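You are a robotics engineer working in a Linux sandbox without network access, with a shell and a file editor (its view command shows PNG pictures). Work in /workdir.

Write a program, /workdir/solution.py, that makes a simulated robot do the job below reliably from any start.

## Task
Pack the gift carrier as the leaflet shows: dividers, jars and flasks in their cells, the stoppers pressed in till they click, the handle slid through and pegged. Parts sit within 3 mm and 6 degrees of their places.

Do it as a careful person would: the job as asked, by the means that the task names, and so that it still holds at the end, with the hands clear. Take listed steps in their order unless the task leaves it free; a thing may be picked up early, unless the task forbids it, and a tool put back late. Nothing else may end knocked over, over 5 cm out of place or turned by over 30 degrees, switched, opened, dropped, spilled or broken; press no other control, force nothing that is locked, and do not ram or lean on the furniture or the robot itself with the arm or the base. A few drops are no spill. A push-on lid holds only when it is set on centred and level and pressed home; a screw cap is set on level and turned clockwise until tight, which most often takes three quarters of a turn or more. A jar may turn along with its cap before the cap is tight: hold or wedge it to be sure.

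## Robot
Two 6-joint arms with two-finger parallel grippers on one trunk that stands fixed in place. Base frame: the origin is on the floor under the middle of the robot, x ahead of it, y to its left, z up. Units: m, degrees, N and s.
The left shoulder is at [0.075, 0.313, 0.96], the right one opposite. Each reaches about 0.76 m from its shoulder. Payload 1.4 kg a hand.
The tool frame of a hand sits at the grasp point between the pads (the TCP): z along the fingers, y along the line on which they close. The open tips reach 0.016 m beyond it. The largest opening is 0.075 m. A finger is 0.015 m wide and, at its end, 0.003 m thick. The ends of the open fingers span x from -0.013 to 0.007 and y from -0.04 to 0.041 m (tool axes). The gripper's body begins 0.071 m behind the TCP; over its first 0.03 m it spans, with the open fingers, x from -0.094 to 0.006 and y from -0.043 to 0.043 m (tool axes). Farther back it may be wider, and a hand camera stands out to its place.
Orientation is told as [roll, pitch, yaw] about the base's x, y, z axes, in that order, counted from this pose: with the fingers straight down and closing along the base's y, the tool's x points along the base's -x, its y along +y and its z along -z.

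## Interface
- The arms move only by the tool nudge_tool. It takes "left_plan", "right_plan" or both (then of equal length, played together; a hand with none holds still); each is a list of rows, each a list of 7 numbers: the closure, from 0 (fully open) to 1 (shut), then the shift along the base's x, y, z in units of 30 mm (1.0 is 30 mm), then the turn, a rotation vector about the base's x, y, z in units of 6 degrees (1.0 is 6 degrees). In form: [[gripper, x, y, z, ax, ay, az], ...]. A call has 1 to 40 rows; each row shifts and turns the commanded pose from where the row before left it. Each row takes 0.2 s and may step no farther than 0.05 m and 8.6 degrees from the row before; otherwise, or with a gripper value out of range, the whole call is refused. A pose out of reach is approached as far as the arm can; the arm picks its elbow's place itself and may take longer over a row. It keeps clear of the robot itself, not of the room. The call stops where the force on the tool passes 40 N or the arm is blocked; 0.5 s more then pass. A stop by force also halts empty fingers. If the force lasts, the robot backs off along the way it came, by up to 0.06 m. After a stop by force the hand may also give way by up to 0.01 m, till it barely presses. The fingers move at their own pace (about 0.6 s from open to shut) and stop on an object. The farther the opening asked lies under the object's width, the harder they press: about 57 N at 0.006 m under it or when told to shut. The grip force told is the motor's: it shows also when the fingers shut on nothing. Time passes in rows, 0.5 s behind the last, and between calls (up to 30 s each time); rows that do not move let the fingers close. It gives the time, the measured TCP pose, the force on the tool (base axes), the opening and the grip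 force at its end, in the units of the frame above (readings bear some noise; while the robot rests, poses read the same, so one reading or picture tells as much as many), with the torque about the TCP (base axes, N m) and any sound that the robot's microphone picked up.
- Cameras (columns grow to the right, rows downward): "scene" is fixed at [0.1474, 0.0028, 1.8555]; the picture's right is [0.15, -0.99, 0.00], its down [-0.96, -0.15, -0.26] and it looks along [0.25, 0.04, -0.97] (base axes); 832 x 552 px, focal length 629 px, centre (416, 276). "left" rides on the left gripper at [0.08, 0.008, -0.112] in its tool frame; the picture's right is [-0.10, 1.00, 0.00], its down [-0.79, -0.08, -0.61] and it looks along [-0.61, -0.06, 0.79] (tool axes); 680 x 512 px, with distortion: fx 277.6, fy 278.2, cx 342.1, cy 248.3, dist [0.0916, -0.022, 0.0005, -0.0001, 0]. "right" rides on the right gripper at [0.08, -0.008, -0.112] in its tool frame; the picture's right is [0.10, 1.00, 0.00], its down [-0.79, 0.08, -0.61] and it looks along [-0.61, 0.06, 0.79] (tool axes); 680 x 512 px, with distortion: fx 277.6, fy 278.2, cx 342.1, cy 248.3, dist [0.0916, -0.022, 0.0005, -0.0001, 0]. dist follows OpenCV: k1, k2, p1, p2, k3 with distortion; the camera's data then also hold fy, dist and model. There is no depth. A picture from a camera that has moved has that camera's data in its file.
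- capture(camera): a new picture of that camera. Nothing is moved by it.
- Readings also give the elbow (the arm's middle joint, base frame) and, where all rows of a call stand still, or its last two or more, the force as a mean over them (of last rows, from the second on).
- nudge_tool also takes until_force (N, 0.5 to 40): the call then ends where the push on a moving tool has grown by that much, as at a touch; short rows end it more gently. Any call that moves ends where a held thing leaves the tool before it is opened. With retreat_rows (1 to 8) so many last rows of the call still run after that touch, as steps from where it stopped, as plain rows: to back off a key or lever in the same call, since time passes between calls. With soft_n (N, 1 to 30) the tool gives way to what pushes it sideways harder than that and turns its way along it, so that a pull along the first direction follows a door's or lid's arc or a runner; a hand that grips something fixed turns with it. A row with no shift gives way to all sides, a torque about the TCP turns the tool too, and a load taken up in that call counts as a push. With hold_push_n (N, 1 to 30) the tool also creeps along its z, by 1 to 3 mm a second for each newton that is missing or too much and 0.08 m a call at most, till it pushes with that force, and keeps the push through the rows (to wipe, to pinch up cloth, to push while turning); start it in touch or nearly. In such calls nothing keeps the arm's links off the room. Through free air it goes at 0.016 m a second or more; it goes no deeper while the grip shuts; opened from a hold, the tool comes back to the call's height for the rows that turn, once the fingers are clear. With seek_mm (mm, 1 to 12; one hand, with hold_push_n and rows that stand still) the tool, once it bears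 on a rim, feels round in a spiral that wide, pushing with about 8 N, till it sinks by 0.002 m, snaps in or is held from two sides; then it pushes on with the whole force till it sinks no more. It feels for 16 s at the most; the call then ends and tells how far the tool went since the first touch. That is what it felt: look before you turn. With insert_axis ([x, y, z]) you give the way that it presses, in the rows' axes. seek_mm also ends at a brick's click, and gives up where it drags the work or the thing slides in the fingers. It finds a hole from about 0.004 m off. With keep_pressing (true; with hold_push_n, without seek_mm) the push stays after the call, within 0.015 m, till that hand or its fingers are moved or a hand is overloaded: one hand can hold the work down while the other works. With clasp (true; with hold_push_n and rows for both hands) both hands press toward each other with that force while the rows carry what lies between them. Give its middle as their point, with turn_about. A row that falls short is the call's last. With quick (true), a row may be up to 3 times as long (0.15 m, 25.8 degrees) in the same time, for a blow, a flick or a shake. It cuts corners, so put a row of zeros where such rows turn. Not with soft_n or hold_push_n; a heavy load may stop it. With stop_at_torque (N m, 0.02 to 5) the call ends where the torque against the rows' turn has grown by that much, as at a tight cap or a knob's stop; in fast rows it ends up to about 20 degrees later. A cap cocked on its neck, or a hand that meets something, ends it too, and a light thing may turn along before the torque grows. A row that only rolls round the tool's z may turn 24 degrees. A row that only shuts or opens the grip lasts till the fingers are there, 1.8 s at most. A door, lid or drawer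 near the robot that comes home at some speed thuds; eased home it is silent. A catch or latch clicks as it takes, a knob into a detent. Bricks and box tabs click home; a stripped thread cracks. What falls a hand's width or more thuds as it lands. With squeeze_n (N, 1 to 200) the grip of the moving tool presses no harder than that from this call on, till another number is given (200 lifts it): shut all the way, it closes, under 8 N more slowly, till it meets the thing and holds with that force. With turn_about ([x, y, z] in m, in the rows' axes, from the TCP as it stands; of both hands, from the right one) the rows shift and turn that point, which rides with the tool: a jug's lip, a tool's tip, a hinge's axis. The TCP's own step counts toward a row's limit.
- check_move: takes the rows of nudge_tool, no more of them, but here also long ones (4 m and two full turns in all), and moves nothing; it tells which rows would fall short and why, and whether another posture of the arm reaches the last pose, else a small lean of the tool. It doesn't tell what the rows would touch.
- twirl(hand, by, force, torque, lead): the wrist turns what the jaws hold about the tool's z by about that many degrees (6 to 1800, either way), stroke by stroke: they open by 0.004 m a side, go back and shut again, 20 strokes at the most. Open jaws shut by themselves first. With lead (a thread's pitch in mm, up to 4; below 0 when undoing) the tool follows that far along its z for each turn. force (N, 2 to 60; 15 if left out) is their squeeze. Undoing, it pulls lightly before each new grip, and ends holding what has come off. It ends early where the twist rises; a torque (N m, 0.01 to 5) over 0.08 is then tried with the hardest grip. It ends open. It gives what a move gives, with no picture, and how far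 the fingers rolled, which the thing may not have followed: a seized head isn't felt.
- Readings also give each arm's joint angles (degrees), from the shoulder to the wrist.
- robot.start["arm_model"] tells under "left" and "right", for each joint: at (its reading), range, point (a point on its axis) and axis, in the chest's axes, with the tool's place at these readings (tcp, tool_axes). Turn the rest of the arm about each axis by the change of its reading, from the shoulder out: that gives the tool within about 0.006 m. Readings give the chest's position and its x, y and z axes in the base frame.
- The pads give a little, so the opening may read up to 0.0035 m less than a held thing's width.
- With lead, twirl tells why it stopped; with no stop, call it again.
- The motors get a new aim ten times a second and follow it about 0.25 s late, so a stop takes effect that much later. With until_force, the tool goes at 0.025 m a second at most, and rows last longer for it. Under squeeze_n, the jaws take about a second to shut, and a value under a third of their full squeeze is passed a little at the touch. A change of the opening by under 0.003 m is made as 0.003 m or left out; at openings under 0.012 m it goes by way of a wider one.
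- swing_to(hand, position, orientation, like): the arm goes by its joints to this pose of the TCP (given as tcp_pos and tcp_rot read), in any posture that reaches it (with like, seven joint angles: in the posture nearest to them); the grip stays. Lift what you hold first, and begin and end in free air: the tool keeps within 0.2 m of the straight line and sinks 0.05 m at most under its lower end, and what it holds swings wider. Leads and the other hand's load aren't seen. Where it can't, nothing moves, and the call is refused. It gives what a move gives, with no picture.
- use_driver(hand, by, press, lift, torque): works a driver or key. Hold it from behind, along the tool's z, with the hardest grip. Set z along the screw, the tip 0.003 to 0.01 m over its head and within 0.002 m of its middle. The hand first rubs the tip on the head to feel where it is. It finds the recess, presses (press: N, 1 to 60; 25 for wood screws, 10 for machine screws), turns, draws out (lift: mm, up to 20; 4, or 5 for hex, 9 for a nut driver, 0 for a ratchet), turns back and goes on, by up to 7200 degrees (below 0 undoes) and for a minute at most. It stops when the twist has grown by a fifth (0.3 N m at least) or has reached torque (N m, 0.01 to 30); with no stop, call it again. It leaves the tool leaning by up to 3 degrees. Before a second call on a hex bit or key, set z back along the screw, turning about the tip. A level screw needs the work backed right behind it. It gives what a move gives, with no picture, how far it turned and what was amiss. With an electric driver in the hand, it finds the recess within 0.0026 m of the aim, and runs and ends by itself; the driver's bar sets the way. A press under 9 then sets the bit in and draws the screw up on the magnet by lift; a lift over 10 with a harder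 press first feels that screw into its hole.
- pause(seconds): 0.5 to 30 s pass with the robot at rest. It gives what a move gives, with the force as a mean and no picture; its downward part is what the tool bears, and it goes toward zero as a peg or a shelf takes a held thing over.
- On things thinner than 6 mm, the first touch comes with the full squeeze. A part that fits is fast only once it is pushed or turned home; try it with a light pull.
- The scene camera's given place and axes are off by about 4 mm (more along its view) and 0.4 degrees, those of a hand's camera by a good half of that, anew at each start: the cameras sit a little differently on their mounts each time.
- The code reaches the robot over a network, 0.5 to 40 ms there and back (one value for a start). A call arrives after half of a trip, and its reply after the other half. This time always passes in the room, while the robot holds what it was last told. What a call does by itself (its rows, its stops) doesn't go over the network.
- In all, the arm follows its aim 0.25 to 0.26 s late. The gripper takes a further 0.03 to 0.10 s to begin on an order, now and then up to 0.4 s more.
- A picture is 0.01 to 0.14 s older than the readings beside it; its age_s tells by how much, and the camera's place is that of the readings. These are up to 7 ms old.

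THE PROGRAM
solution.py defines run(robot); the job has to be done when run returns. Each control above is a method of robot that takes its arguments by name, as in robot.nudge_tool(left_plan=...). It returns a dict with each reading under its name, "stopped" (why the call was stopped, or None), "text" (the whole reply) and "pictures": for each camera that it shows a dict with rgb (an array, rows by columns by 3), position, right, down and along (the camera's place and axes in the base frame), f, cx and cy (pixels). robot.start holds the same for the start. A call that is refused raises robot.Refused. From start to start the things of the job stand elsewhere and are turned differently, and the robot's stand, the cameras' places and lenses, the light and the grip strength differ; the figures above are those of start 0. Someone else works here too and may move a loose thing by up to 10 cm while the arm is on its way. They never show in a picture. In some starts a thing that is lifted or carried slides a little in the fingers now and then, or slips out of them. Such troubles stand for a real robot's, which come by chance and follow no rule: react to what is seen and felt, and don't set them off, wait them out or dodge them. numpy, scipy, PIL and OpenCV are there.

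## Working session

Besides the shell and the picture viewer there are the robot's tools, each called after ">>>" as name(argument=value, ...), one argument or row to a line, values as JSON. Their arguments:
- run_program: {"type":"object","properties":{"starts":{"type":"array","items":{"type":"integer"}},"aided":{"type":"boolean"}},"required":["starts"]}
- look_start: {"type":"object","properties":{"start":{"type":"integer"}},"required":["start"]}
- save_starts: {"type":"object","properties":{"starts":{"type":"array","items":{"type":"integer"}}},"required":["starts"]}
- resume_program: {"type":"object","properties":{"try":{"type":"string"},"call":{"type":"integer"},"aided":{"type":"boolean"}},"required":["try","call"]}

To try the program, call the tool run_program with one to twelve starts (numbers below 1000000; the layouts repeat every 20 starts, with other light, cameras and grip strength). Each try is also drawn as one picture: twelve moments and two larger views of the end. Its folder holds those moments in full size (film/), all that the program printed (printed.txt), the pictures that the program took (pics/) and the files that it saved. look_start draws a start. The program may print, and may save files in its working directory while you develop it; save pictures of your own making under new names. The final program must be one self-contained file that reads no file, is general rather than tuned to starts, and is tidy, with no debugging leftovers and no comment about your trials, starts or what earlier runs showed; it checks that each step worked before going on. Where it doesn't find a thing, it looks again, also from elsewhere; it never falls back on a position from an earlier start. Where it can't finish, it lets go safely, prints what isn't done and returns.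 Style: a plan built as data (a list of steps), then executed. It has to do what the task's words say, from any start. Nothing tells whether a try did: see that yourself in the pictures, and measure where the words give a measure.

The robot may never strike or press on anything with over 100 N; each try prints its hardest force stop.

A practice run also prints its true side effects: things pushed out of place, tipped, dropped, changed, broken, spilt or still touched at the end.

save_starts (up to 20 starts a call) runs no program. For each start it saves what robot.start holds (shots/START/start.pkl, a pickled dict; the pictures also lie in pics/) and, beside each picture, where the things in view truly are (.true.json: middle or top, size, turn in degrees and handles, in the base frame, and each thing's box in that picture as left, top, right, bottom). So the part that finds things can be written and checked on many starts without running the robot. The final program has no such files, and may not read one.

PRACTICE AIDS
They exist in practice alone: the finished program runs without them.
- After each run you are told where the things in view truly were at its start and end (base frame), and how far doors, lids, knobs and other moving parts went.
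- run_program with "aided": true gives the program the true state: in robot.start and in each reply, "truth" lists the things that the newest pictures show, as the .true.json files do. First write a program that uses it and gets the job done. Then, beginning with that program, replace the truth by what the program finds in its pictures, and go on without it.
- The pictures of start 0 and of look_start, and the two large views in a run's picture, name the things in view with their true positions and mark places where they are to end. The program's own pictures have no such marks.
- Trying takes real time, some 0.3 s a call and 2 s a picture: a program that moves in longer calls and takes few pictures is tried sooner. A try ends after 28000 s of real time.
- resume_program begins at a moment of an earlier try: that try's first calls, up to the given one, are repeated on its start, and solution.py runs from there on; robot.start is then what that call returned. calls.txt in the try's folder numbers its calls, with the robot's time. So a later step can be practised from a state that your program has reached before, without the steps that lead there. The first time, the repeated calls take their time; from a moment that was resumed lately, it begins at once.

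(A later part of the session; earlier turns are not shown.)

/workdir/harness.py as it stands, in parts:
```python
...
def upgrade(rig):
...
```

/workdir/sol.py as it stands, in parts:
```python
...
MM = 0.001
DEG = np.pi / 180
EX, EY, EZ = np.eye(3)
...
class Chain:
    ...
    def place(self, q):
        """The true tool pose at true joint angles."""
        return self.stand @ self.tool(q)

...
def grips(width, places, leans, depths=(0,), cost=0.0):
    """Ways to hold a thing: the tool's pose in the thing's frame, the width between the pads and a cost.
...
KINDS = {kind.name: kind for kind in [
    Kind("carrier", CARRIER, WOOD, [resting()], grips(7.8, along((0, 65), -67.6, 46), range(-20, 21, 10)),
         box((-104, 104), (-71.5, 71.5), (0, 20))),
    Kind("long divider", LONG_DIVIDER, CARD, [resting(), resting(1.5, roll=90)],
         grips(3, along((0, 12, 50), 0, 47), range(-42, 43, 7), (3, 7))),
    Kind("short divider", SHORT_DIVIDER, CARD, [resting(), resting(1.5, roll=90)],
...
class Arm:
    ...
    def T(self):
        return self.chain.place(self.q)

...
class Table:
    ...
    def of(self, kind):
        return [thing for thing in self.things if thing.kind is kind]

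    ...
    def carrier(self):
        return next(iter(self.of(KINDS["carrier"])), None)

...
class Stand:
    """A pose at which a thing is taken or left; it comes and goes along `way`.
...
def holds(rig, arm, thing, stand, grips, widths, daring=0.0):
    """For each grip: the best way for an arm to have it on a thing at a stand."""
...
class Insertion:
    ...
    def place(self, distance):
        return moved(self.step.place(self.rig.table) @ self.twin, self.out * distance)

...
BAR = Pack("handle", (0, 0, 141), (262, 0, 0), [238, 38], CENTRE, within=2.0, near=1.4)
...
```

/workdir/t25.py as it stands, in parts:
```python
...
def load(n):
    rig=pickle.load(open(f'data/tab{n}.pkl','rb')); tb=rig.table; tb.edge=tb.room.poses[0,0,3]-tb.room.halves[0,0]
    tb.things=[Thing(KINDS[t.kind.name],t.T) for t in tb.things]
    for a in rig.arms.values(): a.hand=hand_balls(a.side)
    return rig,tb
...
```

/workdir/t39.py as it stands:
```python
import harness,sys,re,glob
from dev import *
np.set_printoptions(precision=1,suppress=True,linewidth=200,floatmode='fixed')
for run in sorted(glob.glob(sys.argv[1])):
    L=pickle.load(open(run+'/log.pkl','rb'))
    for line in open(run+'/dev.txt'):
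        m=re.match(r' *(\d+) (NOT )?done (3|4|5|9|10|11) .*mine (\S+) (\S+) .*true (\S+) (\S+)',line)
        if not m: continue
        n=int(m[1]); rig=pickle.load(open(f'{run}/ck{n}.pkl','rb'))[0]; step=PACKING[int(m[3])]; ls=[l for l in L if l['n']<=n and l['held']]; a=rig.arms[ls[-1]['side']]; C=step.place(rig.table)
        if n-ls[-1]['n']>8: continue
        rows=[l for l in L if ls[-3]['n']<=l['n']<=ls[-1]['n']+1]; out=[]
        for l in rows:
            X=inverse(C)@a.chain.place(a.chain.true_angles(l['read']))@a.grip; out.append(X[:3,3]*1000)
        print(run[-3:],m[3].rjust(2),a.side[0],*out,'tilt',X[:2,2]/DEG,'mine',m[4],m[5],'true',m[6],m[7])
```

>>> run_program(
  starts=[35,34,47,37,61,43,20,44],
  aided=true,
)

```text
start 35: the program ran to its end; ended at 1238 s after 905 calls; force stops 0; side effects: none; picture: runs/029_start35/film.png
truly, at the start (base frame, m): gift carrier middle [0.475, 0.054, 0.846], turned -89.0 degrees; long card divider middle [0.553, -0.244, 0.798], turned -84.0 degrees; carrier handle middle [0.404, -0.26, 0.787], turned -84.0 degrees; small ajvar jar middle [0.418, 0.232, 0.818], turned -90.0 degrees; brandy flask middle [0.509, 0.537, 0.787], turned 180.0 degrees; small plum butter jar middle [0.37, 0.529, 0.788], turned 2.0 degrees; brandy flask middle [0.518, 0.32, 0.827], turned -90.0 degrees; small apricot jar middle [0.418, 0.32, 0.818], turned -90.0 degrees; brandy flask middle [0.518, 0.232, 0.827], turned -90.0 degrees; short card divider middle [0.503, -0.249, 0.798], turned -84.0 degrees; handle peg middle [0.348, -0.375, 0.777], turned -132.0 degrees; short card divider middle [0.455, -0.254, 0.798], turned -84.0 degrees; handle peg middle [0.367, -0.234, 0.777], turned -3.0 degrees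; flask stopper middle [0.307, 0.465, 0.774], turned -8.0 degrees; flask stopper middle [0.288, 0.389, 0.774], turned -146.0 degrees; flask stopper middle [0.29, 0.281, 0.774], turned -171.0 degrees
truly, at the end (base frame, m): gift carrier middle [0.378, 0.024, 0.846], turned -90.0 degrees; long card divider middle [0.378, 0.024, 0.794], turned -90.0 degrees; carrier handle middle [0.378, 0.024, 0.909], turned -89.0 degrees; small ajvar jar middle [0.346, 0.089, 0.814], turned 168.0 degrees; brandy flask middle [0.411, 0.091, 0.823], turned -142.0 degrees; small plum butter jar middle [0.346, 0.023, 0.814], turned -135.0 degrees; brandy flask middle [0.411, 0.024, 0.823], turned -132.0 degrees; small apricot jar middle [0.346, -0.039, 0.814], turned -109.0 degrees; brandy flask middle [0.41, -0.042, 0.823], turned -180.0 degrees; short card divider middle [0.378, -0.008, 0.794], turned 0.0 degrees; handle peg middle [0.377, 0.141, 0.914], turned -179.0 degrees; short card divider middle [0.378, 0.057, 0.794], turned 0.0 degrees; handle peg middle [0.38, -0.091, 0.914], turned -174.0 degrees; flask stopper middle [0.411, 0.091, 0.883], turned -74.0 degrees; flask stopper middle [0.41, -0.042, 0.883], turned 65.0 degrees; flask stopper middle [0.411, 0.024, 0.883], turned 124.0 degrees
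4@294 refit mine 1.7 -0.9 0.1 | true 0.9 -0.5 -0.0 tilt 0
11@713 refit mine -2.7 -3.0 0.4 | true -3.1 -2.5 0.5 tilt 0
true 0.5 0.7 0.7 1.1 0.5 2.1 1.2 0.5 2.1 0.7 1.1 2.2 0.2 1.4 2.2
undone [] calls 905 real 1204

start 34: the program ran to its end; ended at 1314 s after 882 calls; force stops 0; side effects: none; picture: runs/029_start34/film.png
truly, at the start (base frame, m): gift carrier middle [0.523, -0.01, 0.846], turned -90.0 degrees; long card divider middle [0.599, -0.288, 0.798], turned -91.0 degrees; carrier handle middle [0.458, -0.407, 0.783], turned -98.0 degrees; small ajvar jar middle [0.472, 0.183, 0.818], turned -91.0 degrees; brandy flask middle [0.564, 0.38, 0.827], turned -175.0 degrees; small plum butter jar middle [0.472, 0.388, 0.818], turned -113.0 degrees; brandy flask middle [0.554, 0.282, 0.827], turned -61.0 degrees; small apricot jar middle [0.475, 0.271, 0.818], turned -91.0 degrees; brandy flask middle [0.572, 0.181, 0.827], turned -91.0 degrees; short card divider middle [0.549, -0.287, 0.798], turned -91.0 degrees; handle peg middle [0.414, -0.265, 0.777], turned -179.0 degrees; short card divider middle [0.501, -0.285, 0.798], turned -91.0 degrees; handle peg middle [0.41, -0.391, 0.777], turned -127.0 degrees; flask stopper middle [0.376, 0.395, 0.784], turned -81.0 degrees; flask stopper middle [0.366, 0.313, 0.784], turned -67.0 degrees; flask stopper middle [0.363, 0.169, 0.784], turned 48.0 degrees
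truly, at the end (base frame, m): gift carrier middle [0.412, -0.003, 0.846], turned -91.0 degrees; long card divider middle [0.412, -0.002, 0.794], turned -92.0 degrees; carrier handle middle [0.412, -0.002, 0.909], turned 88.0 degrees; small ajvar jar middle [0.38, 0.061, 0.814], turned 153.0 degrees; brandy flask middle [0.445, -0.002, 0.823], turned 130.0 degrees; small plum butter jar middle [0.381, -0.002, 0.814], turned -157.0 degrees; brandy flask middle [0.443, -0.068, 0.823], turned -164.0 degrees; small apricot jar middle [0.378, -0.066, 0.814], turned -147.0 degrees; brandy flask middle [0.447, 0.063, 0.823], turned 20.0 degrees; short card divider middle [0.411, -0.035, 0.794], turned 179.0 degrees; handle peg middle [0.408, -0.117, 0.914], turned 75.0 degrees; short card divider middle [0.413, 0.03, 0.794], turned 179.0 degrees; handle peg middle [0.415, 0.114, 0.914], turned -158.0 degrees; flask stopper middle [0.447, 0.063, 0.883], turned 164.0 degrees; flask stopper middle [0.445, -0.002, 0.883], turned -111.0 degrees; flask stopper middle [0.443, -0.068, 0.883], turned 16.0 degrees
3@242 refit mine 1.9 -0.8 -0.0 | true 1.9 -1.1 -0.0 tilt 0
9@634 refit mine 2.4 0.1 0.8 | true -0.5 0.4 0.5 tilt 0
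13@729 the peg is not where it was best_fit<locate<pick<take<fetch
true 1.1 0.7 0.7 0.9 2.0 2.1 0.9 1.9 2.0 2.2 1.6 1.3 1.0 1.1 2.2
undone [] calls 882 real 1272

start 47: the program ran to its end; ended at 1198 s after 869 calls; force stops 0; side effects: none; picture: runs/029_start47/film.png
truly, at the start (base frame, m): gift carrier middle [0.505, -0.066, 0.846], turned -110.0 degrees; long card divider middle [0.594, -0.352, 0.798], turned -86.0 degrees; carrier handle middle [0.445, -0.362, 0.787], turned -86.0 degrees; small ajvar jar middle [0.468, 0.132, 0.818], turned -90.0 degrees; brandy flask middle [0.593, 0.344, 0.827], turned -165.0 degrees; small plum butter jar middle [0.467, 0.427, 0.788], turned -1.0 degrees; brandy flask middle [0.571, 0.242, 0.827], turned -87.0 degrees; small apricot jar middle [0.485, 0.214, 0.818], turned -79.0 degrees; brandy flask middle [0.568, 0.132, 0.827], turned -90.0 degrees; short card divider middle [0.544, -0.355, 0.798], turned -86.0 degrees; handle peg middle [0.41, -0.429, 0.777], turned 13.0 degrees; short card divider middle [0.496, -0.358, 0.798], turned -86.0 degrees; handle peg middle [0.383, -0.487, 0.777], turned -27.0 degrees; flask stopper middle [0.383, 0.308, 0.784], turned -90.0 degrees; flask stopper middle [0.338, 0.223, 0.774], turned -154.0 degrees; flask stopper middle [0.338, 0.359, 0.773], turned 31.0 degrees
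truly, at the end (base frame, m): gift carrier middle [0.408, -0.051, 0.846], turned -91.0 degrees; long card divider middle [0.409, -0.051, 0.794], turned 89.0 degrees; carrier handle middle [0.408, -0.049, 0.909], turned -91.0 degrees; small ajvar jar middle [0.378, 0.014, 0.814], turned 178.0 degrees; brandy flask middle [0.442, 0.011, 0.823], turned 152.0 degrees; small plum butter jar middle [0.376, -0.051, 0.814], turned -65.0 degrees; brandy flask middle [0.441, -0.053, 0.823], turned -131.0 degrees; small apricot jar middle [0.373, -0.115, 0.814], turned -122.0 degrees; brandy flask middle [0.44, -0.119, 0.823], turned 178.0 degrees; short card divider middle [0.408, -0.083, 0.794], turned -1.0 degrees; handle peg middle [0.405, -0.164, 0.914], turned -116.0 degrees; short card divider middle [0.409, -0.018, 0.794], turned -1.0 degrees; handle peg middle [0.41, 0.067, 0.914], turned 165.0 degrees; flask stopper middle [0.442, 0.011, 0.883], turned -164.0 degrees; flask stopper middle [0.44, -0.119, 0.883], turned 115.0 degrees; flask stopper middle [0.441, -0.053, 0.883], turned -36.0 degrees
11@693 refit mine -2.1 -0.7 0.4 | true -1.5 -0.4 0.5 tilt 0
true 1.1 0.7 1.1 2.4 1.2 2.0 2.5 1.3 2.1 1.2 1.0 1.0 2.0 2.3 3.0
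undone [] calls 869 real 1153

start 37: the program ran to its end; ended at 1196 s after 839 calls; force stops 0; side effects: gc handle is still touched; picture: runs/029_start37/film.png
truly, at the start (base frame, m): gift carrier middle [0.469, 0.138, 0.846], turned -95.0 degrees; long card divider middle [0.599, -0.143, 0.798], turned -87.0 degrees; carrier handle middle [0.45, -0.151, 0.787], turned -87.0 degrees; small ajvar jar middle [0.468, 0.332, 0.818], turned -90.0 degrees; brandy flask middle [0.598, 0.55, 0.827], turned 123.0 degrees; small plum butter jar middle [0.443, 0.625, 0.788], turned 4.0 degrees; brandy flask middle [0.564, 0.398, 0.827], turned 90.0 degrees; small apricot jar middle [0.468, 0.42, 0.818], turned -90.0 degrees; brandy flask middle [0.567, 0.314, 0.827], turned 12.0 degrees; short card divider middle [0.55, -0.146, 0.798], turned -87.0 degrees; handle peg middle [0.401, -0.279, 0.777], turned 21.0 degrees; short card divider middle [0.502, -0.148, 0.798], turned -87.0 degrees; handle peg middle [0.509, -0.251, 0.777], turned 148.0 degrees; flask stopper middle [0.34, 0.501, 0.773], turned -37.0 degrees; flask stopper middle [0.523, 0.482, 0.783], turned -166.0 degrees; flask stopper middle [0.338, 0.353, 0.774], turned 8.0 degrees
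truly, at the end (base frame, m): gift carrier middle [0.41, 0.134, 0.846], turned -90.0 degrees; long card divider middle [0.41, 0.134, 0.794], turned -90.0 degrees; carrier handle middle [0.415, -0.133, 0.923], turned -90.0 degrees; small ajvar jar middle [0.379, 0.199, 0.814], turned 144.0 degrees; brandy flask middle [0.444, 0.201, 0.823], turned 153.0 degrees; small plum butter jar middle [0.379, 0.135, 0.814], turned -81.0 degrees; brandy flask middle [0.443, 0.067, 0.823], turned -25.0 degrees; small apricot jar middle [0.378, 0.069, 0.814], turned -156.0 degrees; brandy flask middle [0.441, 0.134, 0.823], turned -6.0 degrees; short card divider middle [0.41, 0.101, 0.794], turned 180.0 degrees; handle peg middle [0.405, -0.277, 0.777], turned 20.0 degrees; short card divider middle [0.411, 0.167, 0.794], turned 0.0 degrees; handle peg middle [0.513, -0.249, 0.777], turned 148.0 degrees; flask stopper middle [0.441, 0.134, 0.883], turned -92.0 degrees; flask stopper middle [0.444, 0.201, 0.883], turned 139.0 degrees; flask stopper middle [0.443, 0.067, 0.883], turned -106.0 degrees
9@639 refit mine 2.3 -0.9 0.3 | true 0.9 -0.5 0.5 tilt 0
12@714 the right hand is held up creep<advance
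12@718 the handle cannot be set down as it lies in the hand hover<__init__
12@721 the handle cannot be set down as it lies in the hand hover<__init__
12@737 the handle is not where it was best_fit<locate<put_down<set_aside
12@835 the right hand is held up creep<advance
undone [12, 13, 14] calls 839 real 1237

start 61: the program ran to its end; ended at 333 s after 177 calls; force stops 0; side effects: none; picture: runs/029_start61/film.png
truly, at the start (base frame, m): gift carrier middle [0.493, 0.04, 0.846], turned -101.0 degrees; long card divider middle [0.601, -0.252, 0.798], turned -85.0 degrees; carrier handle middle [0.452, -0.265, 0.787], turned -85.0 degrees; small ajvar jar middle [0.468, 0.232, 0.818], turned -90.0 degrees; brandy flask middle [0.568, 0.408, 0.827], turned -90.0 degrees; small plum butter jar middle [0.473, 0.453, 0.818], turned -126.0 degrees; brandy flask middle [0.568, 0.32, 0.827], turned -90.0 degrees; small apricot jar middle [0.468, 0.32, 0.818], turned -90.0 degrees; brandy flask middle [0.568, 0.232, 0.827], turned -90.0 degrees; short card divider middle [0.552, -0.256, 0.798], turned -85.0 degrees; handle peg middle [0.389, -0.235, 0.792], turned -85.0 degrees; short card divider middle [0.504, -0.26, 0.798], turned -85.0 degrees; handle peg middle [0.425, -0.321, 0.777], turned 19.0 degrees; flask stopper middle [0.351, 0.448, 0.783], turned 162.0 degrees; flask stopper middle [0.407, 0.274, 0.784], turned -5.0 degrees; flask stopper middle [0.358, 0.128, 0.773], turned -71.0 degrees
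truly, at the end (base frame, m): gift carrier middle [0.423, -0.002, 0.846], turned -85.0 degrees; long card divider middle [0.423, -0.002, 0.794], turned -85.0 degrees; carrier handle middle [0.454, -0.265, 0.787], turned -85.0 degrees; small ajvar jar middle [0.468, 0.232, 0.818], turned -90.0 degrees; brandy flask middle [0.568, 0.408, 0.827], turned -90.0 degrees; small plum butter jar middle [0.473, 0.453, 0.818], turned -126.0 degrees; brandy flask middle [0.568, 0.32, 0.827], turned -90.0 degrees; small apricot jar middle [0.468, 0.32, 0.818], turned -90.0 degrees; brandy flask middle [0.568, 0.232, 0.827], turned -90.0 degrees; short card divider middle [0.557, -0.255, 0.798], turned -85.0 degrees; handle peg middle [0.393, -0.236, 0.792], turned -84.0 degrees; short card divider middle [0.643, -0.104, 0.768], turned -105.0 degrees; handle peg middle [0.424, -0.323, 0.777], turned 19.0 degrees; flask stopper middle [0.351, 0.448, 0.783], turned 162.0 degrees; flask stopper middle [0.407, 0.274, 0.784], turned -5.0 degrees; flask stopper middle [0.358, 0.128, 0.773], turned -71.0 degrees
1@126 the right arm was stopped on its way: row 21 (right hand):  travel<hover<__init__
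1@177 no way to handle the short divider first_leg<take<fetch
1@177 no way to handle the short divider first_leg<take<fetch
1@177 no way to handle the short divider first_leg<take<fetch
1@177 no way to handle the short divider first_leg<take<fetch
1@177 no way to handle the short divider first_leg<take<fetch
undone [1, 2, 3, 4, 5, 6, 7, 8, 9, 10, 11, 12, 13, 14] calls 177 real 347

start 43: the program ran to its end; ended at 1244 s after 864 calls; force stops 0; side effects: none; picture: runs/029_start43/film.png
truly, at the start (base frame, m): gift carrier middle [0.345, 0.007, 0.846], turned -72.0 degrees; long card divider middle [0.494, -0.303, 0.798], turned -95.0 degrees; carrier handle middle [0.323, -0.315, 0.787], turned 85.0 degrees; small ajvar jar middle [0.398, 0.225, 0.818], turned -179.0 degrees; brandy flask middle [0.531, 0.479, 0.822], turned 93.0 degrees; small plum butter jar middle [0.368, 0.408, 0.818], turned -90.0 degrees; brandy flask middle [0.443, 0.375, 0.827], turned -16.0 degrees; small apricot jar middle [0.368, 0.32, 0.818], turned -90.0 degrees; brandy flask middle [0.468, 0.232, 0.827], turned -90.0 degrees; short card divider middle [0.444, -0.299, 0.798], turned -95.0 degrees; handle peg middle [0.45, -0.408, 0.777], turned -111.0 degrees; short card divider middle [0.396, -0.294, 0.798], turned -95.0 degrees; handle peg middle [0.391, -0.392, 0.777], turned -51.0 degrees; flask stopper middle [0.307, 0.406, 0.784], turned 166.0 degrees; flask stopper middle [0.25, 0.327, 0.783], turned -143.0 degrees; flask stopper middle [0.239, 0.206, 0.773], turned 99.0 degrees
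truly, at the end (base frame, m): gift carrier middle [0.361, 0.003, 0.846], turned -87.0 degrees; long card divider middle [0.361, 0.003, 0.794], turned -87.0 degrees; carrier handle middle [0.361, 0.004, 0.909], turned 93.0 degrees; small ajvar jar middle [0.327, 0.065, 0.814], turned 81.0 degrees; brandy flask middle [0.39, 0.069, 0.823], turned 42.0 degrees; small plum butter jar middle [0.329, 0.003, 0.814], turned -141.0 degrees; brandy flask middle [0.397, -0.063, 0.823], turned -163.0 degrees; small apricot jar middle [0.332, -0.063, 0.814], turned -141.0 degrees; brandy flask middle [0.395, 0.006, 0.823], turned -119.0 degrees; short card divider middle [0.363, -0.03, 0.794], turned -177.0 degrees; handle peg middle [0.366, -0.112, 0.914], turned 162.0 degrees; short card divider middle [0.36, 0.036, 0.794], turned -177.0 degrees; handle peg middle [0.355, 0.119, 0.914], turned -158.0 degrees; flask stopper middle [0.39, 0.069, 0.883], turned -101.0 degrees; flask stopper middle [0.395, 0.006, 0.883], turned 118.0 degrees; flask stopper middle [0.397, -0.063, 0.883], turned 96.0 degrees
3@215 the left arm was stopped on its way: row 7 (left hand): the travel<hover<__init__
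10@635 refit mine -1.4 1.1 0.4 | true -1.7 2.5 0.5 tilt 0
true 0.5 1.0 0.8 2.6 2.1 0.5 2.7 2.1 0.6 2.1 1.8 0.8 1.0 0.4 1.2
undone [] calls 864 real 1256

start 20: the program ran to its end; ended at 1233 s after 934 calls; force stops 0; side effects: gc handle is still touched; picture: runs/029_start20/film.png
truly, at the start (base frame, m): gift carrier middle [0.505, 0.102, 0.846], turned -93.0 degrees; long card divider middle [0.604, -0.207, 0.798], turned -86.0 degrees; carrier handle middle [0.461, -0.183, 0.787], turned -93.0 degrees; small ajvar jar middle [0.466, 0.275, 0.818], turned -90.0 degrees; brandy flask middle [0.566, 0.451, 0.827], turned -90.0 degrees; small plum butter jar middle [0.485, 0.453, 0.818], turned 119.0 degrees; brandy flask middle [0.566, 0.363, 0.827], turned -90.0 degrees; small apricot jar middle [0.484, 0.356, 0.818], turned -145.0 degrees; brandy flask middle [0.566, 0.275, 0.827], turned -90.0 degrees; short card divider middle [0.554, -0.21, 0.798], turned -86.0 degrees; handle peg middle [0.367, -0.162, 0.777], turned -9.0 degrees; short card divider middle [0.506, -0.213, 0.798], turned -86.0 degrees; handle peg middle [0.397, -0.326, 0.777], turned 11.0 degrees; flask stopper middle [0.417, 0.427, 0.783], turned 91.0 degrees; flask stopper middle [0.408, 0.307, 0.784], turned 47.0 degrees; flask stopper middle [0.358, 0.252, 0.784], turned 91.0 degrees
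truly, at the end (base frame, m): gift carrier middle [0.411, 0.097, 0.846], turned -89.0 degrees; long card divider middle [0.411, 0.097, 0.794], turned -89.0 degrees; carrier handle middle [0.418, -0.178, 0.914], turned -87.0 degrees; small ajvar jar middle [0.379, 0.162, 0.814], turned 157.0 degrees; brandy flask middle [0.444, 0.096, 0.823], turned -141.0 degrees; small plum butter jar middle [0.38, 0.097, 0.814], turned 78.0 degrees; brandy flask middle [0.441, 0.161, 0.823], turned 146.0 degrees; small apricot jar middle [0.38, 0.032, 0.814], turned 150.0 degrees; brandy flask middle [0.445, 0.033, 0.823], turned 169.0 degrees; short card divider middle [0.411, 0.065, 0.794], turned -179.0 degrees; handle peg middle [0.368, -0.163, 0.777], turned -9.0 degrees; short card divider middle [0.41, 0.13, 0.794], turned -179.0 degrees; handle peg middle [0.398, -0.327, 0.777], turned 11.0 degrees; flask stopper middle [0.441, 0.161, 0.883], turned -47.0 degrees; flask stopper middle [0.444, 0.096, 0.883], turned 31.0 degrees; flask stopper middle [0.445, 0.033, 0.883], turned -11.0 degrees
5@503 refit mine 2.0 1.5 -0.7 | true 3.0 0.7 -0.0 tilt 0
9@584 refit mine -1.2 1.4 -0.5 | true -1.2 2.8 0.5 tilt 0
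10@672 refit mine -2.1 -1.3 0.3 | true -2.2 -0.4 0.5 tilt 0
11@775 refit mine -2.6 1.0 0.2 | true -3.1 1.3 0.5 tilt 0
12@893 the handle does not go in pass_through
12@930 the right hand is held up creep<advance
undone [12, 13, 14] calls 934 real 1250

start 44: the program ran to its end; ended at 1221 s after 896 calls; force stops 0; side effects: none; picture: runs/029_start44/film.png
truly, at the start (base frame, m): gift carrier middle [0.443, 0.048, 0.846], turned -118.0 degrees; long card divider middle [0.551, -0.27, 0.798], turned -91.0 degrees; carrier handle middle [0.401, -0.267, 0.787], turned -91.0 degrees; small ajvar jar middle [0.436, 0.238, 0.818], turned 12.0 degrees; brandy flask middle [0.51, 0.419, 0.827], turned -89.0 degrees; small plum butter jar middle [0.416, 0.446, 0.818], turned -58.0 degrees; brandy flask middle [0.512, 0.331, 0.827], turned -89.0 degrees; small apricot jar middle [0.412, 0.329, 0.818], turned -89.0 degrees; brandy flask middle [0.515, 0.243, 0.827], turned -89.0 degrees; short card divider middle [0.501, -0.269, 0.798], turned -91.0 degrees; handle peg middle [0.369, -0.313, 0.777], turned 179.0 degrees; short card divider middle [0.453, -0.268, 0.798], turned -91.0 degrees; handle peg middle [0.374, -0.454, 0.767], turned -89.0 degrees; flask stopper middle [0.294, 0.422, 0.783], turned -157.0 degrees; flask stopper middle [0.302, 0.376, 0.784], turned 0.0 degrees; flask stopper middle [0.297, 0.24, 0.783], turned -113.0 degrees
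truly, at the end (base frame, m): gift carrier middle [0.361, 0.015, 0.846], turned -91.0 degrees; long card divider middle [0.362, 0.016, 0.794], turned -91.0 degrees; carrier handle middle [0.361, 0.016, 0.909], turned -91.0 degrees; small ajvar jar middle [0.33, 0.079, 0.814], turned -116.0 degrees; brandy flask middle [0.392, -0.053, 0.823], turned 156.0 degrees; small plum butter jar middle [0.331, 0.017, 0.814], turned -114.0 degrees; brandy flask middle [0.394, 0.015, 0.823], turned -133.0 degrees; small apricot jar middle [0.327, -0.046, 0.814], turned -133.0 degrees; brandy flask middle [0.395, 0.078, 0.823], turned -133.0 degrees; short card divider middle [0.361, -0.017, 0.794], turned 179.0 degrees; handle peg middle [0.363, 0.133, 0.914], turned -41.0 degrees; short card divider middle [0.363, 0.048, 0.794], turned 179.0 degrees; handle peg middle [0.359, -0.099, 0.914], turned -175.0 degrees; flask stopper middle [0.392, -0.053, 0.883], turned 123.0 degrees; flask stopper middle [0.395, 0.078, 0.883], turned -44.0 degrees; flask stopper middle [0.394, 0.015, 0.883], turned -145.0 degrees
3@245 refit mine -1.8 1.1 0.7 | true -0.7 0.6 -0.0 tilt 0
9@538 refit mine 1.5 -1.4 -0.5 | true 2.5 -0.6 0.5 tilt 0
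10@615 refit mine -2.1 -1.2 0.3 | true -1.5 0.5 0.5 tilt 0
11@696 refit mine -2.0 -1.1 0.4 | true -2.5 -0.4 0.5 tilt 0
true 1.5 1.4 1.1 2.1 1.1 1.0 2.2 1.0 1.1 1.8 2.8 3.3 1.0 2.3 2.2
undone [] calls 896 real 1183
```

```bash
cd /workdir; awk '$1>=108 && $1<=128' runs/029_start61/dev.txt | cut -c1-260; echo; awk '$1>=200 && $1<=216' runs/029_start43/dev.txt | cut -c1-260;  echo; awk '$1>=680' runs/029_start37/dev.txt | grep -v "fit carrier" | cut -c1-200 | head -24
```

```text
 110    fit carrier rl 0.61 n827 d -0.0 -0.2 -0.1 -0.0 -0.0 0.1 
 110    fit long divider rl 0.64 n260 d 0.2 0.3 0.1 -0.0 0.3 0.2 err 0.2 0.3 -0.3 tilt 0/0
 111 done 0 t 209 real 236 mine -0.5 0.2 0.2 | true 0.0 -0.0 0.5 tilt 0
 111 STEP 1 the short divider at -
 111  pick short divider right at 500.8 -260.0 797.6 up 1.00 grip -38.2 0.0 50.0 lean -14 tilt 14 cost 0.7 play 7.5
 115    fit short divider rr 0.70 n262 d 0.7 -0.7 -0.5 0.6 -7.1 0.1 err -0.6 0.5 -0.2 tilt 7/7
 122    creep r 2.4/-2 0.4/3 1.0/2 0.3/2 0.3/1 0.3/-1 0.6/0 lead 0.1 2.3 -2.4 F -0.6 -0.9 2.2
 123    opening 2.2 53.2
 126    send r -> stopped in row 21 (right hand): the held thing left the tool; the commanded pose is now the measured one ['heard: thud'] F -0.7 -1.0 0.3
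 126 TROUBLE Trouble the right arm was stopped on its way: stopped in row 21 (right hand): the held thing left the tool; the commanded pose is now the measured one travel<hover<__init__
 128 NOT done 1 t 238 real 257 
 128 STEP -2 finding the parts

 204    fit flask ll 0.44 n351 d -2.9 0.1 2.0 0.2 -0.0 -0.0 err -4.6 -0.7 2.1 tilt 0/0 BAD
 211    creep l 3.0/2 1.8/0 1.6/0 1.0/1 0.1/-0 0.4/-1 0.6/0 lead 3.4 2.1 1.4 F -4.1 0.0 0.0
 212    opening 24.2 57.1
 215    send l -> stopped in row 7 (left hand): the held thing left the tool; the commanded pose is now the measured one [] F 0.6 -0.2 -0.2
 215 TROUBLE Trouble the left arm was stopped on its way: stopped in row 7 (left hand): the held thing left the tool; the commanded pose is now the measured one travel<hover<__init__

 684    fit handle rr 0.72 n334 d 4.7 -0.3 1.6 0.4 0.0 -0.6 err -1.2 -0.4 0.8 tilt 0/0
 691    creep r 0.8/2 0.3/2 0.6/1 0.4/0 0.4/1 0.6/-0 0.4/-0 lead 0.1 2.2 -1.1 F -5.7 0.8 1.8
 692    opening 13.5 53.1
 698    fit handle rl 0.72 n176 d 12.5 -4.6 -6.2 -1.4 6.6 -5.3 err 12.0 -8.2 -3.3 tilt 6/1 BAD
 714    creep r 8.4/5 2.3/3 1.0/1 0.3/1 0.2g-0 0.7g0 1.0g0 2.2g-1 3.4g-0 4.4g-1 5.3g-0 5.6g-0 5.3g3 6.1g3 7.6g5 7.4g5 lead 23.2 4.8 6.2 F -10.1 -4.2 -0.8
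 714 TROUBLE Blocked the right hand is held up creep<advance
Trying again: the right hand is held up
 718 NOT done 12 t 1011 real 1054 
 718 STEP 12 the handle at 0 mm fro
 718 TROUBLE NoWay the handle cannot be set down as it lies in the hand hover<__init__
Trying again: the handle cannot be set down as it lies in the hand
 721 NOT done 12 t 1014 real 1058 
 721 STEP 12 the handle at 0 mm fro
 721 TROUBLE NoWay the handle cannot be set down as it lies in the hand hover<__init__
Trying again: the handle cannot be set down as it lies in the hand
 724 NOT done 12 t 1017 real 1062 
 724 STEP 12 the handle at 0 mm fro
 726    fit handle r 0.55 n25 d 0.1 1.5 3.3 -0.1 -0.2 0.3 err 5.0 -14.9 -0.3 tilt 1/6 BAD
 731    creep r 1.8/1 0.1/-0 0.4/1 3.1/4 0.9g7 lead -2.1 -3.7 -6.0 F -3.1 -0.6 14.0
 737    fit handle rr 0.00 n0 d 0.0 0.0 0.0 0.0 0.0 0.0 err 1.0 -14.3 -6.6 tilt 0/4 BAD
 737 TROUBLE Lost the handle is not where it was best_fit<locate<put_down<set_aside
Trying again: the handle is not where it was
 738 NOT done 12 t 1034 real 1081 
 738 STEP -2 finding the parts
```

```bash
cd /workdir; awk '$1>=812' runs/029_start20/dev.txt | grep -v "fit carrier" | cut -c1-200 | head -30
```

```text
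 817    fit ajvar jar lr 0.67 n156 d 0.3 -0.6 0.5 -0.1 -0.2 -0.0 err 0.2 -0.5 -0.2 tilt 0/0
 817    fit plum butter jar lr 0.67 n314 d 0.2 -0.3 0.2 -0.1 0.2 -0.0 err 0.1 -0.5 -0.4 tilt 0/0
 817    fit apricot jar lr 0.76 n163 d 0.3 0.2 0.6 -0.0 0.1 -0.0 err -0.0 -0.2 -0.2 tilt 0/0
 817    fit flask lr 0.71 n280 d -0.2 0.1 0.2 -0.1 -0.1 -0.0 err -0.7 0.3 -0.2 tilt 0/0
 817    fit flask lr 0.67 n514 d 0.2 -0.0 0.4 0.0 -0.4 -0.0 err -0.0 -0.3 0.0 tilt 0/0
 817    fit flask lr 0.71 n300 d -0.0 -0.4 0.3 0.1 -0.1 -0.0 err 0.8 -0.3 0.0 tilt 1/0
 817 done 11.5 t 1107 real 1094 
 817    review 3 mine -0.4 -0.0 -0.1 | true 0.1 0.2 -0.0 tilt 0
 817    review 4 mine 1.1 0.5 0.1 | true 1.1 0.5 -0.0 tilt 0
 817    review 5 mine 1.1 -0.9 0.0 | true 1.0 -1.2 -0.0 tilt 0
 817    review 9 mine 0.5 1.5 0.2 | true -0.2 1.8 0.5 tilt 0
 817    review 10 mine 0.6 1.6 0.1 | true -0.2 1.5 0.5 tilt 0
 817    review 11 mine 0.3 0.6 0.3 | true -0.2 0.2 0.5 tilt 0
 817 STEP 12 the handle at 0 mm fro
 817  pick handle right at 460.4 -184.3 786.7 up 1.00 grip -123.7 0.0 14.6 lean -49 tilt 49 cost 4.9 play 7.5
 821    fit handle rr 0.69 n301 d 2.4 -1.0 1.0 0.1 -0.0 0.3 err -1.8 0.2 -0.2 tilt 0/0
 828    creep r 1.7/2 1.0/0 1.3/1 2.2/-1 2.4/-2 0.3/0 0.9/1 lead 0.5 3.2 2.8 F 0.1 -0.5 0.4
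 829    opening 13.3 56.7
 835    fit handle rl 0.83 n239 d 4.2 0.1 -3.5 -0.9 -0.3 -1.9 err 4.4 -4.2 -1.5 tilt 1/0 BAD
 839    creep r 5.1/4 3.7/3 4.2/3 3.0/2 lead 2.1 3.1 4.6 F 5.6 -4.0 -0.6
 842    fit handle rl 0.83 n238 d 0.7 -0.8 0.2 -0.0 -0.3 -0.2 err 5.6 -4.7 -1.8 tilt 1/1 BAD
 849    creep r 1.4/-1 1.1/-0 0.6/1 0.2/0 0.4g1 3.2g4 10.4g6 lead -0.6 8.5 6.8 F 4.7 -9.2 0.1
 853    fit handle rl 0.83 n240 d -0.4 -0.7 4.7 2.3 0.1 0.1 err 6.2 -4.7 -1.5 tilt 2/3 BAD
 860    creep r 1.5/-1 0.6/1 0.4/1 1.6/2 1.6g2 5.2g5 9.2g9 lead 0.5 8.2 4.7 F 4.7 -10.1 1.0
 864    fit handle rl 0.84 n243 d -0.7 0.4 4.3 2.1 -0.1 0.2 err 5.0 -4.4 -1.3 tilt 1/2 BAD
 868    creep r 1.5/1 0.4/2 2.1/1 2.3/1 lead -0.2 1.7 3.2 F 5.3 -2.4 0.4
 871    fit handle rl 0.83 n245 d 0.1 0.6 -0.2 -0.0 -0.0 -0.1 err 5.1 -4.3 -1.5 tilt 0/1 BAD
 878    creep r 1.4/1 1.5/1 2.7/1 1.4/1 2.2g1 1.5g4 9.3g6 lead 0.3 9.1 5.5 F 3.6 -10.9 1.4
 882    fit handle rl 0.82 n247 d -0.9 0.1 4.2 2.0 0.1 0.4 err 5.0 -3.6 -1.6 tilt 1/2 BAD
 889    creep r 1.6/2 1.3/0 0.9/1 0.8/1 1.7g1 5.8g5 8.7g9 lead -1.7 7.4 5.1 F 5.4 -9.0 0.6
```

```bash
cd /workdir; grep -l "left the tool" runs/*/dev.txt | wc -l; ls -d runs/02[0-9]_* | wc -l; grep -H "TROUBLE.*left the tool" runs/*/dev.txt | cut -c1-130; awk '$1>=812 && $1<=842' runs/029_start20/dev.txt | grep "fit carrier"; awk '$1>=680 && $1<=700' runs/029_start37/dev.txt | grep "fit carrier"; cat ov.py; ls runs/029_start20/ov_12*
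```

```text
7
42
runs/022_start4/dev.txt: 501 TROUBLE Trouble the left arm was stopped on its way: stopped in row 7 (left hand): the held thing lef
runs/022_start4/dev.txt: 562 TROUBLE Trouble lifting the ajvar jar: stopped in row 6 (left hand): the held thing left the tool; th
runs/022_start5/dev.txt: 183 TROUBLE Trouble lifting the flask: stopped in row 6 (left hand): the held thing left the tool; the co
runs/025_start6/dev.txt: 192 TROUBLE Trouble lifting the flask: stopped in row 6 (left hand): the held thing left the tool; the co
runs/028_start17/dev.txt: 431 TROUBLE Trouble the left arm was stopped on its way: stopped in row 13 (left hand): the held thing l
runs/028_start17/dev.txt: 571 TROUBLE Trouble the left arm was stopped on its way: stopped in row 8 (left hand): the held thing le
runs/029_start43/dev.txt: 215 TROUBLE Trouble the left arm was stopped on its way: stopped in row 7 (left hand): the held thing le
runs/029_start61/dev.txt: 126 TROUBLE Trouble the right arm was stopped on its way: stopped in row 21 (right hand): the held thing
 817    fit carrier lr 0.60 n542 d 0.2 -2.0 -0.2 -0.0 -0.0 -0.4 
 835    fit carrier rl 0.65 n514 d -0.6 3.1 0.1 -0.0 0.0 0.3 
 842    fit carrier rl 0.68 n521 d -0.3 -0.5 0.1 0.0 0.0 -0.0 
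 698    fit carrier rl 0.54 n458 d -0.3 -0.1 0.1 -0.0 0.0 0.1 
"""ov.py out run:file:idx,idx ... : cells of overlay sheets side by side"""
import sys,cv2,numpy as np
cells=[]
for a in sys.argv[1:]:
    run,f,idx=a.split(':'); im=cv2.imread(f'runs/{run}/ov_{f}.jpg'); w=im.shape[1]//6; h=260 if im.shape[0]>=259 else im.shape[0]
    for k in map(int,idx.split(',')):
        c=im[k//6*h:k//6*h+h,k%6*w:k%6*w+w]; c=c[:,:np.flatnonzero(c.max(axis=(0,2))>25).max()+1]; cells.append(cv2.copyMakeBorder(c,0,260-c.shape[0],0,3,0))
o=np.hstack(cells); cv2.imwrite('v/x.jpg',cv2.resize(o,None,fx=1.4,fy=1.4) if o.shape[1]<900 else o)
runs/029_start20/ov_12_817.jpg
runs/029_start20/ov_12_897.jpg
```

```bash
cd /workdir; ls runs/029_start20/pics | grep -E "^8[2-5]" | tr '\n' ' '; cat > t47.py <<'E'
"""t47 RUN call... : whole pictures of some calls side by side"""
import sys,cv2,glob,numpy as np
ims=[cv2.imread(glob.glob(f'runs/{sys.argv[1]}/pics/{int(c):03d}_*.png')[0]) for c in sys.argv[2:]]
cv2.imwrite('v/x.jpg',np.hstack([cv2.resize(i,(round(i.shape[1]*450/i.shape[0]),450)) for i in ims]))
E
python t47.py 029_start20 834 835
```

```text
825_left.json 825_left.png 826_right.json 826_right.png 829_left.json 829_left.png 831_left.json 831_left.png 844_left.json 844_left.png 845_right.json 845_right.png 852_left.json 852_left.png 853_right.json 853_right.png Traceback (most recent call last):
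  File "/workdir/t47.py", line 3, in <module>
    ims=[cv2.imread(glob.glob(f'runs/{sys.argv[1]}/pics/{int(c):03d}_*.png')[0]) for c in sys.argv[2:]]
                    ~~~~~~~~~~~~~~~~~~~~~~~~~~~~~~~~~~~~~~~~~~~~~~~~~~~~~~~~^^^
IndexError: list index out of range
```

View /workdir/v/x.jpg

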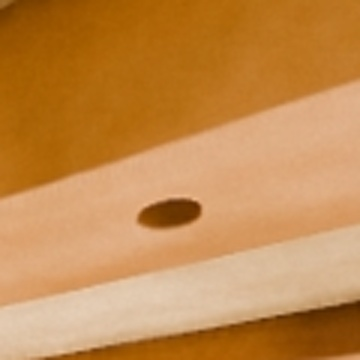

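```bash
cd /workdir; python ov.py 029_start20:12_817:2,3,4,5 029_start37:12_680:2,3 || ls runs/029_start37/ov_12*
```

```text
runs/029_start37/ov_12_679.jpg
runs/029_start37/ov_12_724.jpg
runs/029_start37/ov_12_787.jpg[ WARN:0@0.022] global loadsave.cpp:275 findDecoder imread_('runs/029_start37/ov_12_680.jpg'): can't open/read file: check file path/integrity
Traceback (most recent call last):
  File "/workdir/ov.py", line 5, in <module>
    run,f,idx=a.split(':'); im=cv2.imread(f'runs/{run}/ov_{f}.jpg'); w=im.shape[1]//6; h=260 if im.shape[0]>=259 else im.shape[0]
                                                                       ^^^^^^^^
AttributeError: 'NoneType' object has no attribute 'shape'
```

View /workdir/v/x.jpg

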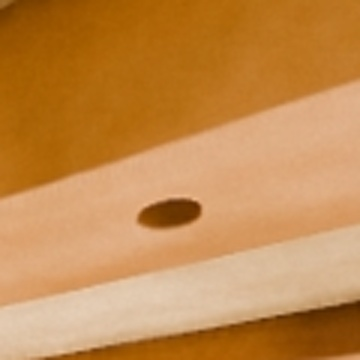

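```bash
cd /workdir; python ov.py 029_start20:12_817:2,3 029_start37:12_679:2,3 && echo ok
```

```text
ok
```

View /workdir/v/x.jpg

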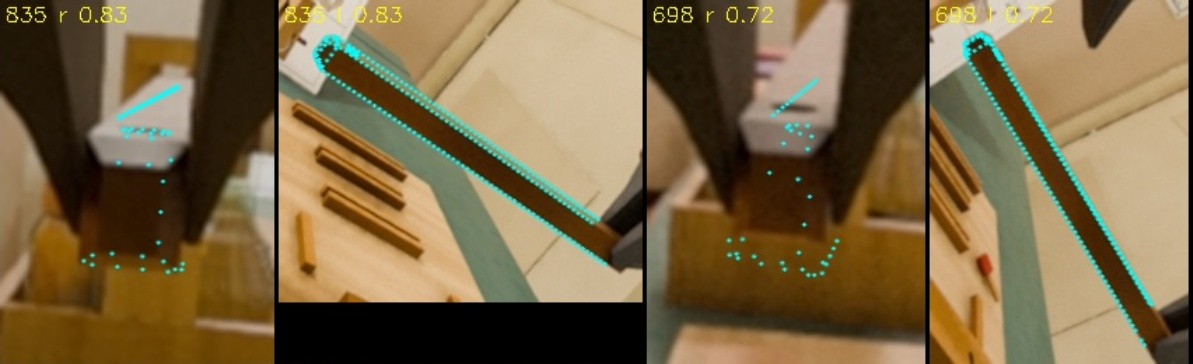

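```bash
cd /workdir; grep -h "pick handle" runs/02[589]_*/dev.txt | awk '{print $6,$7,$12,$15,$16,$18,$20}' | tr '\n' ';'; cat > t48.py <<'E'
import sys,pickle,harness,time,sol
from sol import *
np.set_printoptions(precision=1,suppress=True,linewidth=200)
for f in sys.argv[1:]:
    rig,k,n=pickle.load(open('runs/'+f+'.pkl','rb')); harness.upgrade(rig); tb=rig.table
    t=tb.of(KINDS['handle'])[0]; s=BAR; goal=Stand(s.place(tb),tb.carrier.T[:3,:3]@s.way); here=Stand(t.T,40*MM*EZ,(7.5,3.5)); K=t.kind
    sel=[i for i,G in enumerate(K.grips) if G[0,3]<-.1][::2]; print(f,tb.carrier.T[:3,3]*1000)
    print('lean',np.array([np.arctan2(-G[0,2],-G[2,2])/DEG for G in K.grips[sel]]))
    for bo,sag in((45,0),(56,0),(56,8)):
        sol.BACK_OFF=bo*MM; sol.SAG=sag*MM
        for st in(here,goal): print(bo,sag,np.array([h.cost for h in holds(rig,rig.arms['right'],t,st,K.grips[sel],K.widths[sel])]))
E
echo; OMP_NUM_THREADS=1 python t48.py 029_start20/ck817 029_start37/ck679
```

```text
457.6 -183.0 -123.0 lean -42 42 4.1;352.7 -256.3 120.3 lean 21 21 0.4;389.6 -263.8 119.1 lean 7 7 0.3;399.0 -165.4 -122.2 lean -35 35 2.4;400.7 -284.1 119.7 lean 14 14 0.3;398.3 -203.9 120.3 lean 21 21 0.5;400.8 -248.4 119.1 lean 7 7 0.3;451.2 -401.7 120.4 lean 14 8 0.3;396.9 -256.9 119.7 lean 14 14 0.3;371.9 28.6 -41.6 lean -15 15 0.3;401.6 -276.4 120.3 lean 21 21 0.5;365.5 8.7 -41.6 lean -15 15 0.3;448.4 -410.9 119.1 lean 7 4 0.2;400.5 -54.6 -41.6 lean -15 15 0.3;397.6 -195.4 120.3 lean 21 21 0.6;453.1 -263.0 120.3 lean 21 21 0.5;404.2 33.1 -41.6 lean -15 15 0.3;460.4 -184.3 -123.7 lean -49 49 4.9;457.1 -406.3 120.4 lean 14 8 0.3;395.7 -263.1 119.7 lean 14 14 0.4;462.4 -150.7 -123.0 lean -42 42 1.5;424.0 -351.9 -123.0 lean -42 44 2.1;321.4 -316.9 119.7 lean 14 14 0.2;403.1 -265.6 120.3 lean 21 21 0.5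;443.5 -360.5 119.1 lean 7 7 0.3;
029_start20/ck817 [411.4  81.5 760.9]
lean [-56. -49. -42. -35. -28. -21. -14.  -7.  -0.   7.  14.  21.  28.  35.  42.  49.  56.]
45 0 [inf inf inf inf inf inf inf inf inf inf inf 2.  1.9 inf inf inf inf]
45 0 [inf 2.9 3.2 inf inf inf inf inf inf inf inf inf inf inf inf inf inf]
56 0 [inf inf inf inf inf inf inf inf inf inf inf 2.  1.9 inf inf inf inf]
56 0 [inf 2.9 3.2 inf inf inf inf inf inf inf inf inf inf inf inf inf inf]
56 8 [inf inf inf inf inf inf inf inf inf inf inf 2.  1.9 inf inf inf inf]
56 8 [inf 2.9 3.2 inf inf inf inf inf inf inf inf inf inf inf inf inf inf]
029_start37/ck679 [422.3 127.5 760.5]
lean [-56. -49. -42. -35. -28. -21. -14.  -7.  -0.   7.  14.  21.  28.  35.  42.  49.  56.]
45 0 [inf 2.4 1.4 1.  0.8 0.6 0.5 0.4 0.3 0.4 0.5 0.6 0.7 inf inf inf inf]
45 0 [2.9 2.3 2.8 inf inf inf inf inf inf inf inf inf inf inf inf inf inf]
56 0 [inf inf 1.5 1.  0.8 0.6 0.5 0.4 0.3 0.4 0.5 0.6 0.8 inf inf inf inf]
56 0 [2.9 2.3 2.8 inf inf inf inf inf inf inf inf inf inf inf inf inf inf]
56 8 [inf inf 1.5 1.  0.8 0.6 0.5 0.4 0.3 0.4 0.5 0.6 0.8 inf inf inf inf]
56 8 [2.9 2.3 2.8 inf inf inf inf inf inf inf inf inf inf inf inf inf inf]
```

```bash
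cd /workdir; for s in 44 47 43; do echo == $s; grep -E "review|done 1[234]" runs/029_start$s/dev.txt | sed -E 's/t [0-9]+ real [0-9]+//' | cut -c1-90; done;  OMP_NUM_THREADS=1 python t39.py 'runs/029_start[24][04]' | cut -c1-170
```

```text
== 44
 731    review 3 mine 1.1 -0.1 -0.5 | true 2.4 -0.3 -0.0 tilt 0
 731    review 4 mine -0.9 0.5 -0.8 | true -0.7 0.5 -0.0 tilt 0
 731    review 5 mine 1.4 -0.0 -0.3 | true 1.3 0.4 -0.0 tilt 0
 731    review 9 mine 1.4 -0.7 -0.0 | true 1.5 0.4 0.5 tilt 0
 731    review 10 mine -1.3 1.5 -0.6 | true -1.6 2.5 0.5 tilt 0
 731    review 11 mine -2.3 0.4 -0.5 | true -2.5 -0.4 0.5 tilt 0
 794 done 12  mine -1.3 0.2 -0.7 | true -1.0 -0.0 -1.0 tilt 0
 854 done 13  mine -1.6 -0.5 -1.5 | true -2.0 -0.1 -1.0 tilt 0
 892 done 14  mine -1.3 0.7 -1.1 | true -2.0 -0.0 -1.0 tilt 0
== 47
 728    review 3 mine 2.0 0.7 -0.2 | true 2.3 0.7 -0.0 tilt 0
 728    review 4 mine 0.9 0.6 -0.6 | true 1.3 0.5 -0.0 tilt 0
 728    review 5 mine 2.0 0.0 -0.3 | true 2.3 0.4 -0.0 tilt 0
 728    review 9 mine -0.2 -0.0 -0.5 | true 0.4 1.4 0.5 tilt 0
 728    review 10 mine 1.6 0.2 -0.7 | true 0.5 0.5 0.5 tilt 0
 728    review 11 mine -0.5 -1.4 -0.8 | true -0.5 -1.4 0.5 tilt 0
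 797 done 12  mine -0.4 -0.6 -0.7 | true 0.0 0.0 -1.0 tilt 0
 831 done 13  mine -1.0 -0.3 -1.2 | true -1.0 1.0 -1.0 tilt 0
 865 done 14  mine -2.4 -0.6 -0.9 | true -3.0 -1.0 -1.0 tilt 0
== 43
 726    review 3 mine 2.3 0.3 -0.6 | true 2.7 -0.0 -0.0 tilt 0
 726    review 4 mine -1.1 1.4 -0.4 | true -1.3 1.6 -0.0 tilt 0
 726    review 5 mine 0.2 -0.3 -0.5 | true 0.5 -0.1 -0.0 tilt 0
 726    review 9 mine 0.4 0.7 -0.4 | true 1.2 1.8 0.5 tilt 0
 726    review 10 mine 0.2 0.3 -0.4 | true -0.8 0.5 0.5 tilt 0
 726    review 11 mine 0.0 0.4 -0.1 | true -0.7 0.1 0.5 tilt 0
 788 done 12  mine -0.2 -0.1 -1.0 | true 0.0 0.0 -1.0 tilt 0
 827 done 13  mine 0.3 -0.7 -1.5 | true -0.2 0.1 -1.0 tilt 0
 860 done 14  mine -0.5 0.2 -1.4 | true -0.9 -1.0 -1.0 tilt 0
t20  3 l [1.1 0.4 5.6] [ 0.5 -0.5 -1.1] [ 0.8  0.1 -1.3] [ 5.0  1.1 -0.3] tilt [-1.0 -0.3] mine -0.5 -0.1 true -0.5 0.4
t20  4 l [ 1.3 -1.0  3.4] [ 1.6 -1.1  0.4] [ 1.3 -1.1 -0.3] [4.3 1.0 0.2] tilt [-0.5 -0.3] mine 0.5 -0.5 true 0.5 0.5
t20  5 l [ 0.8 -0.8  3.5] [ 1.2 -0.2  0.1] [ 1.7 -0.9 -1.0] [ 1.6 -0.6 -3.1] tilt [-0.1 -0.1] mine 1.1 0.5 true 1.5 0.6
t20  5 l [ 1.9 -0.5 -1.3] [ 1.7 -0.4 -1.3] [ 1.6 -0.4 -1.2] [ 1.1 -1.5 -2.2] tilt [0.1 0.1] mine 0.7 -0.8 true 1.0 -1.2
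t20  9 l [-1.1  0.9  5.8] [-1.6 -0.3  2.7] [-1.2  1.2 -0.2] [-2.5  2.2  0.0] tilt [ 0.3 -0.3] mine -1.2 1.4 true -1.2 2.8
t20  9 l [-0.9  0.7  1.5] [-0.1  0.2  0.2] [-0.2  0.7 -0.2] [-2.8  1.6 -0.2] tilt [ 0.4 -0.1] mine -0.0 1.2 true -0.2 1.8
t20 10 l [-0.1  1.9  2.9] [-1.1 -1.0  0.8] [-0.7 -0.3  0.6] [1.1 2.8 0.7] tilt [-0.2 -0.5] mine -2.1 -1.3 true -2.2 -0.4
t20 10 l [-1.5  1.3  4.0] [-1.8  0.6  2.5] [-1.7  1.4  0.4] [1.2 5.1 1.1] tilt [-0.4 -0.7] mine 0.2 1.4 true -0.2 1.5
t20 11 l [-1.1  1.1  3.7] [-1.8 -0.3  2.5] [-0.0  0.0  1.1] [4.9 4.6 3.3] tilt [-0.7 -0.9] mine -2.6 1.0 true -3.1 1.3
t20 11 l [-0.8  0.1 -1.1] [ 0.3 -0.1 -1.4] [ 0.5  0.0 -1.3] [5.9 5.4 1.0] tilt [-0.9 -1.0] mine 0.5 0.3 true -0.2 0.2
t44  3 l [-0.6 -1.1  2.0] [-0.6 -1.1  1.7] [ 0.1 -1.0  1.0] [2.6 3.0 1.7] tilt [-0.6 -0.5] mine -1.8 1.1 true -0.7 0.6
t44  3 r [ 0.1 -0.2  3.7] [ 1.1 -0.6 -0.7] [ 0.8 -0.4 -0.9] [ 1.0 -0.4 -0.6] tilt [-0.1  0.5] mine 0.8 -0.7 true 1.4 -1.3
t44  4 l [-0.9  0.8  3.2] [-0.9 -0.2 -0.1] [-0.9 -0.2 -0.2] [2.2 3.1 0.5] tilt [-0.5 -0.6] mine -0.3 -0.1 true -0.7 0.5
t44  5 l [ 2.0 -0.3  3.1] [ 1.4 -0.9 -0.8] [ 1.4 -0.9 -0.8] [ 1.9 -0.2 -0.9] tilt [-0.0 -0.1] mine 1.1 0.2 true 1.3 0.4
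t44  9 l [1.2 0.2 3.2] [ 0.8 -0.7  1.9] [0.5 0.5 1.2] [1.1 1.9 0.5] tilt [-0.0 -0.2] mine 1.5 -1.4 true 2.5 -0.6
t44  9 l [ 0.5 -0.2  4.5] [ 0.7 -0.0  0.1] [ 0.7 -0.1 -0.1] [ 0.7  0.2 -0.5] tilt [-0.1 -0.1] mine 1.0 -0.5 true 1.5 0.4
t44 10 l [ 1.5 -0.0  3.5] [-1.0  0.4 -0.0] [-0.6  0.3 -0.3] [ 2.0  3.1 -0.1] tilt [-0.4 -0.5] mine -2.1 -1.2 true -1.5 0.5
t44 10 l [-0.0  1.5  4.0] [-0.3  2.1 -0.6] [ 0.4  1.2 -0.9] [ 2.3  3.7 -0.6] tilt [-0.1 -0.5] mine -1.0 1.4 true -1.6 2.5
t44 11 l [-0.8 -0.6  2.7] [-0.3 -1.3  2.5] [ 0.4 -1.4  1.1] [-0.2 -1.3  1.3] tilt [ 0.0 -0.1] mine -2.0 -1.1 true -2.5 -0.4
t44 11 r [-0.7 -0.3  5.0] [-0.3 -0.5 -0.1] [-0.5 -0.3 -0.3] [-0.5 -0.3 -0.1] tilt [ 0.2 -0.0] mine -1.8 -0.1 true -2.5 -0.4
```

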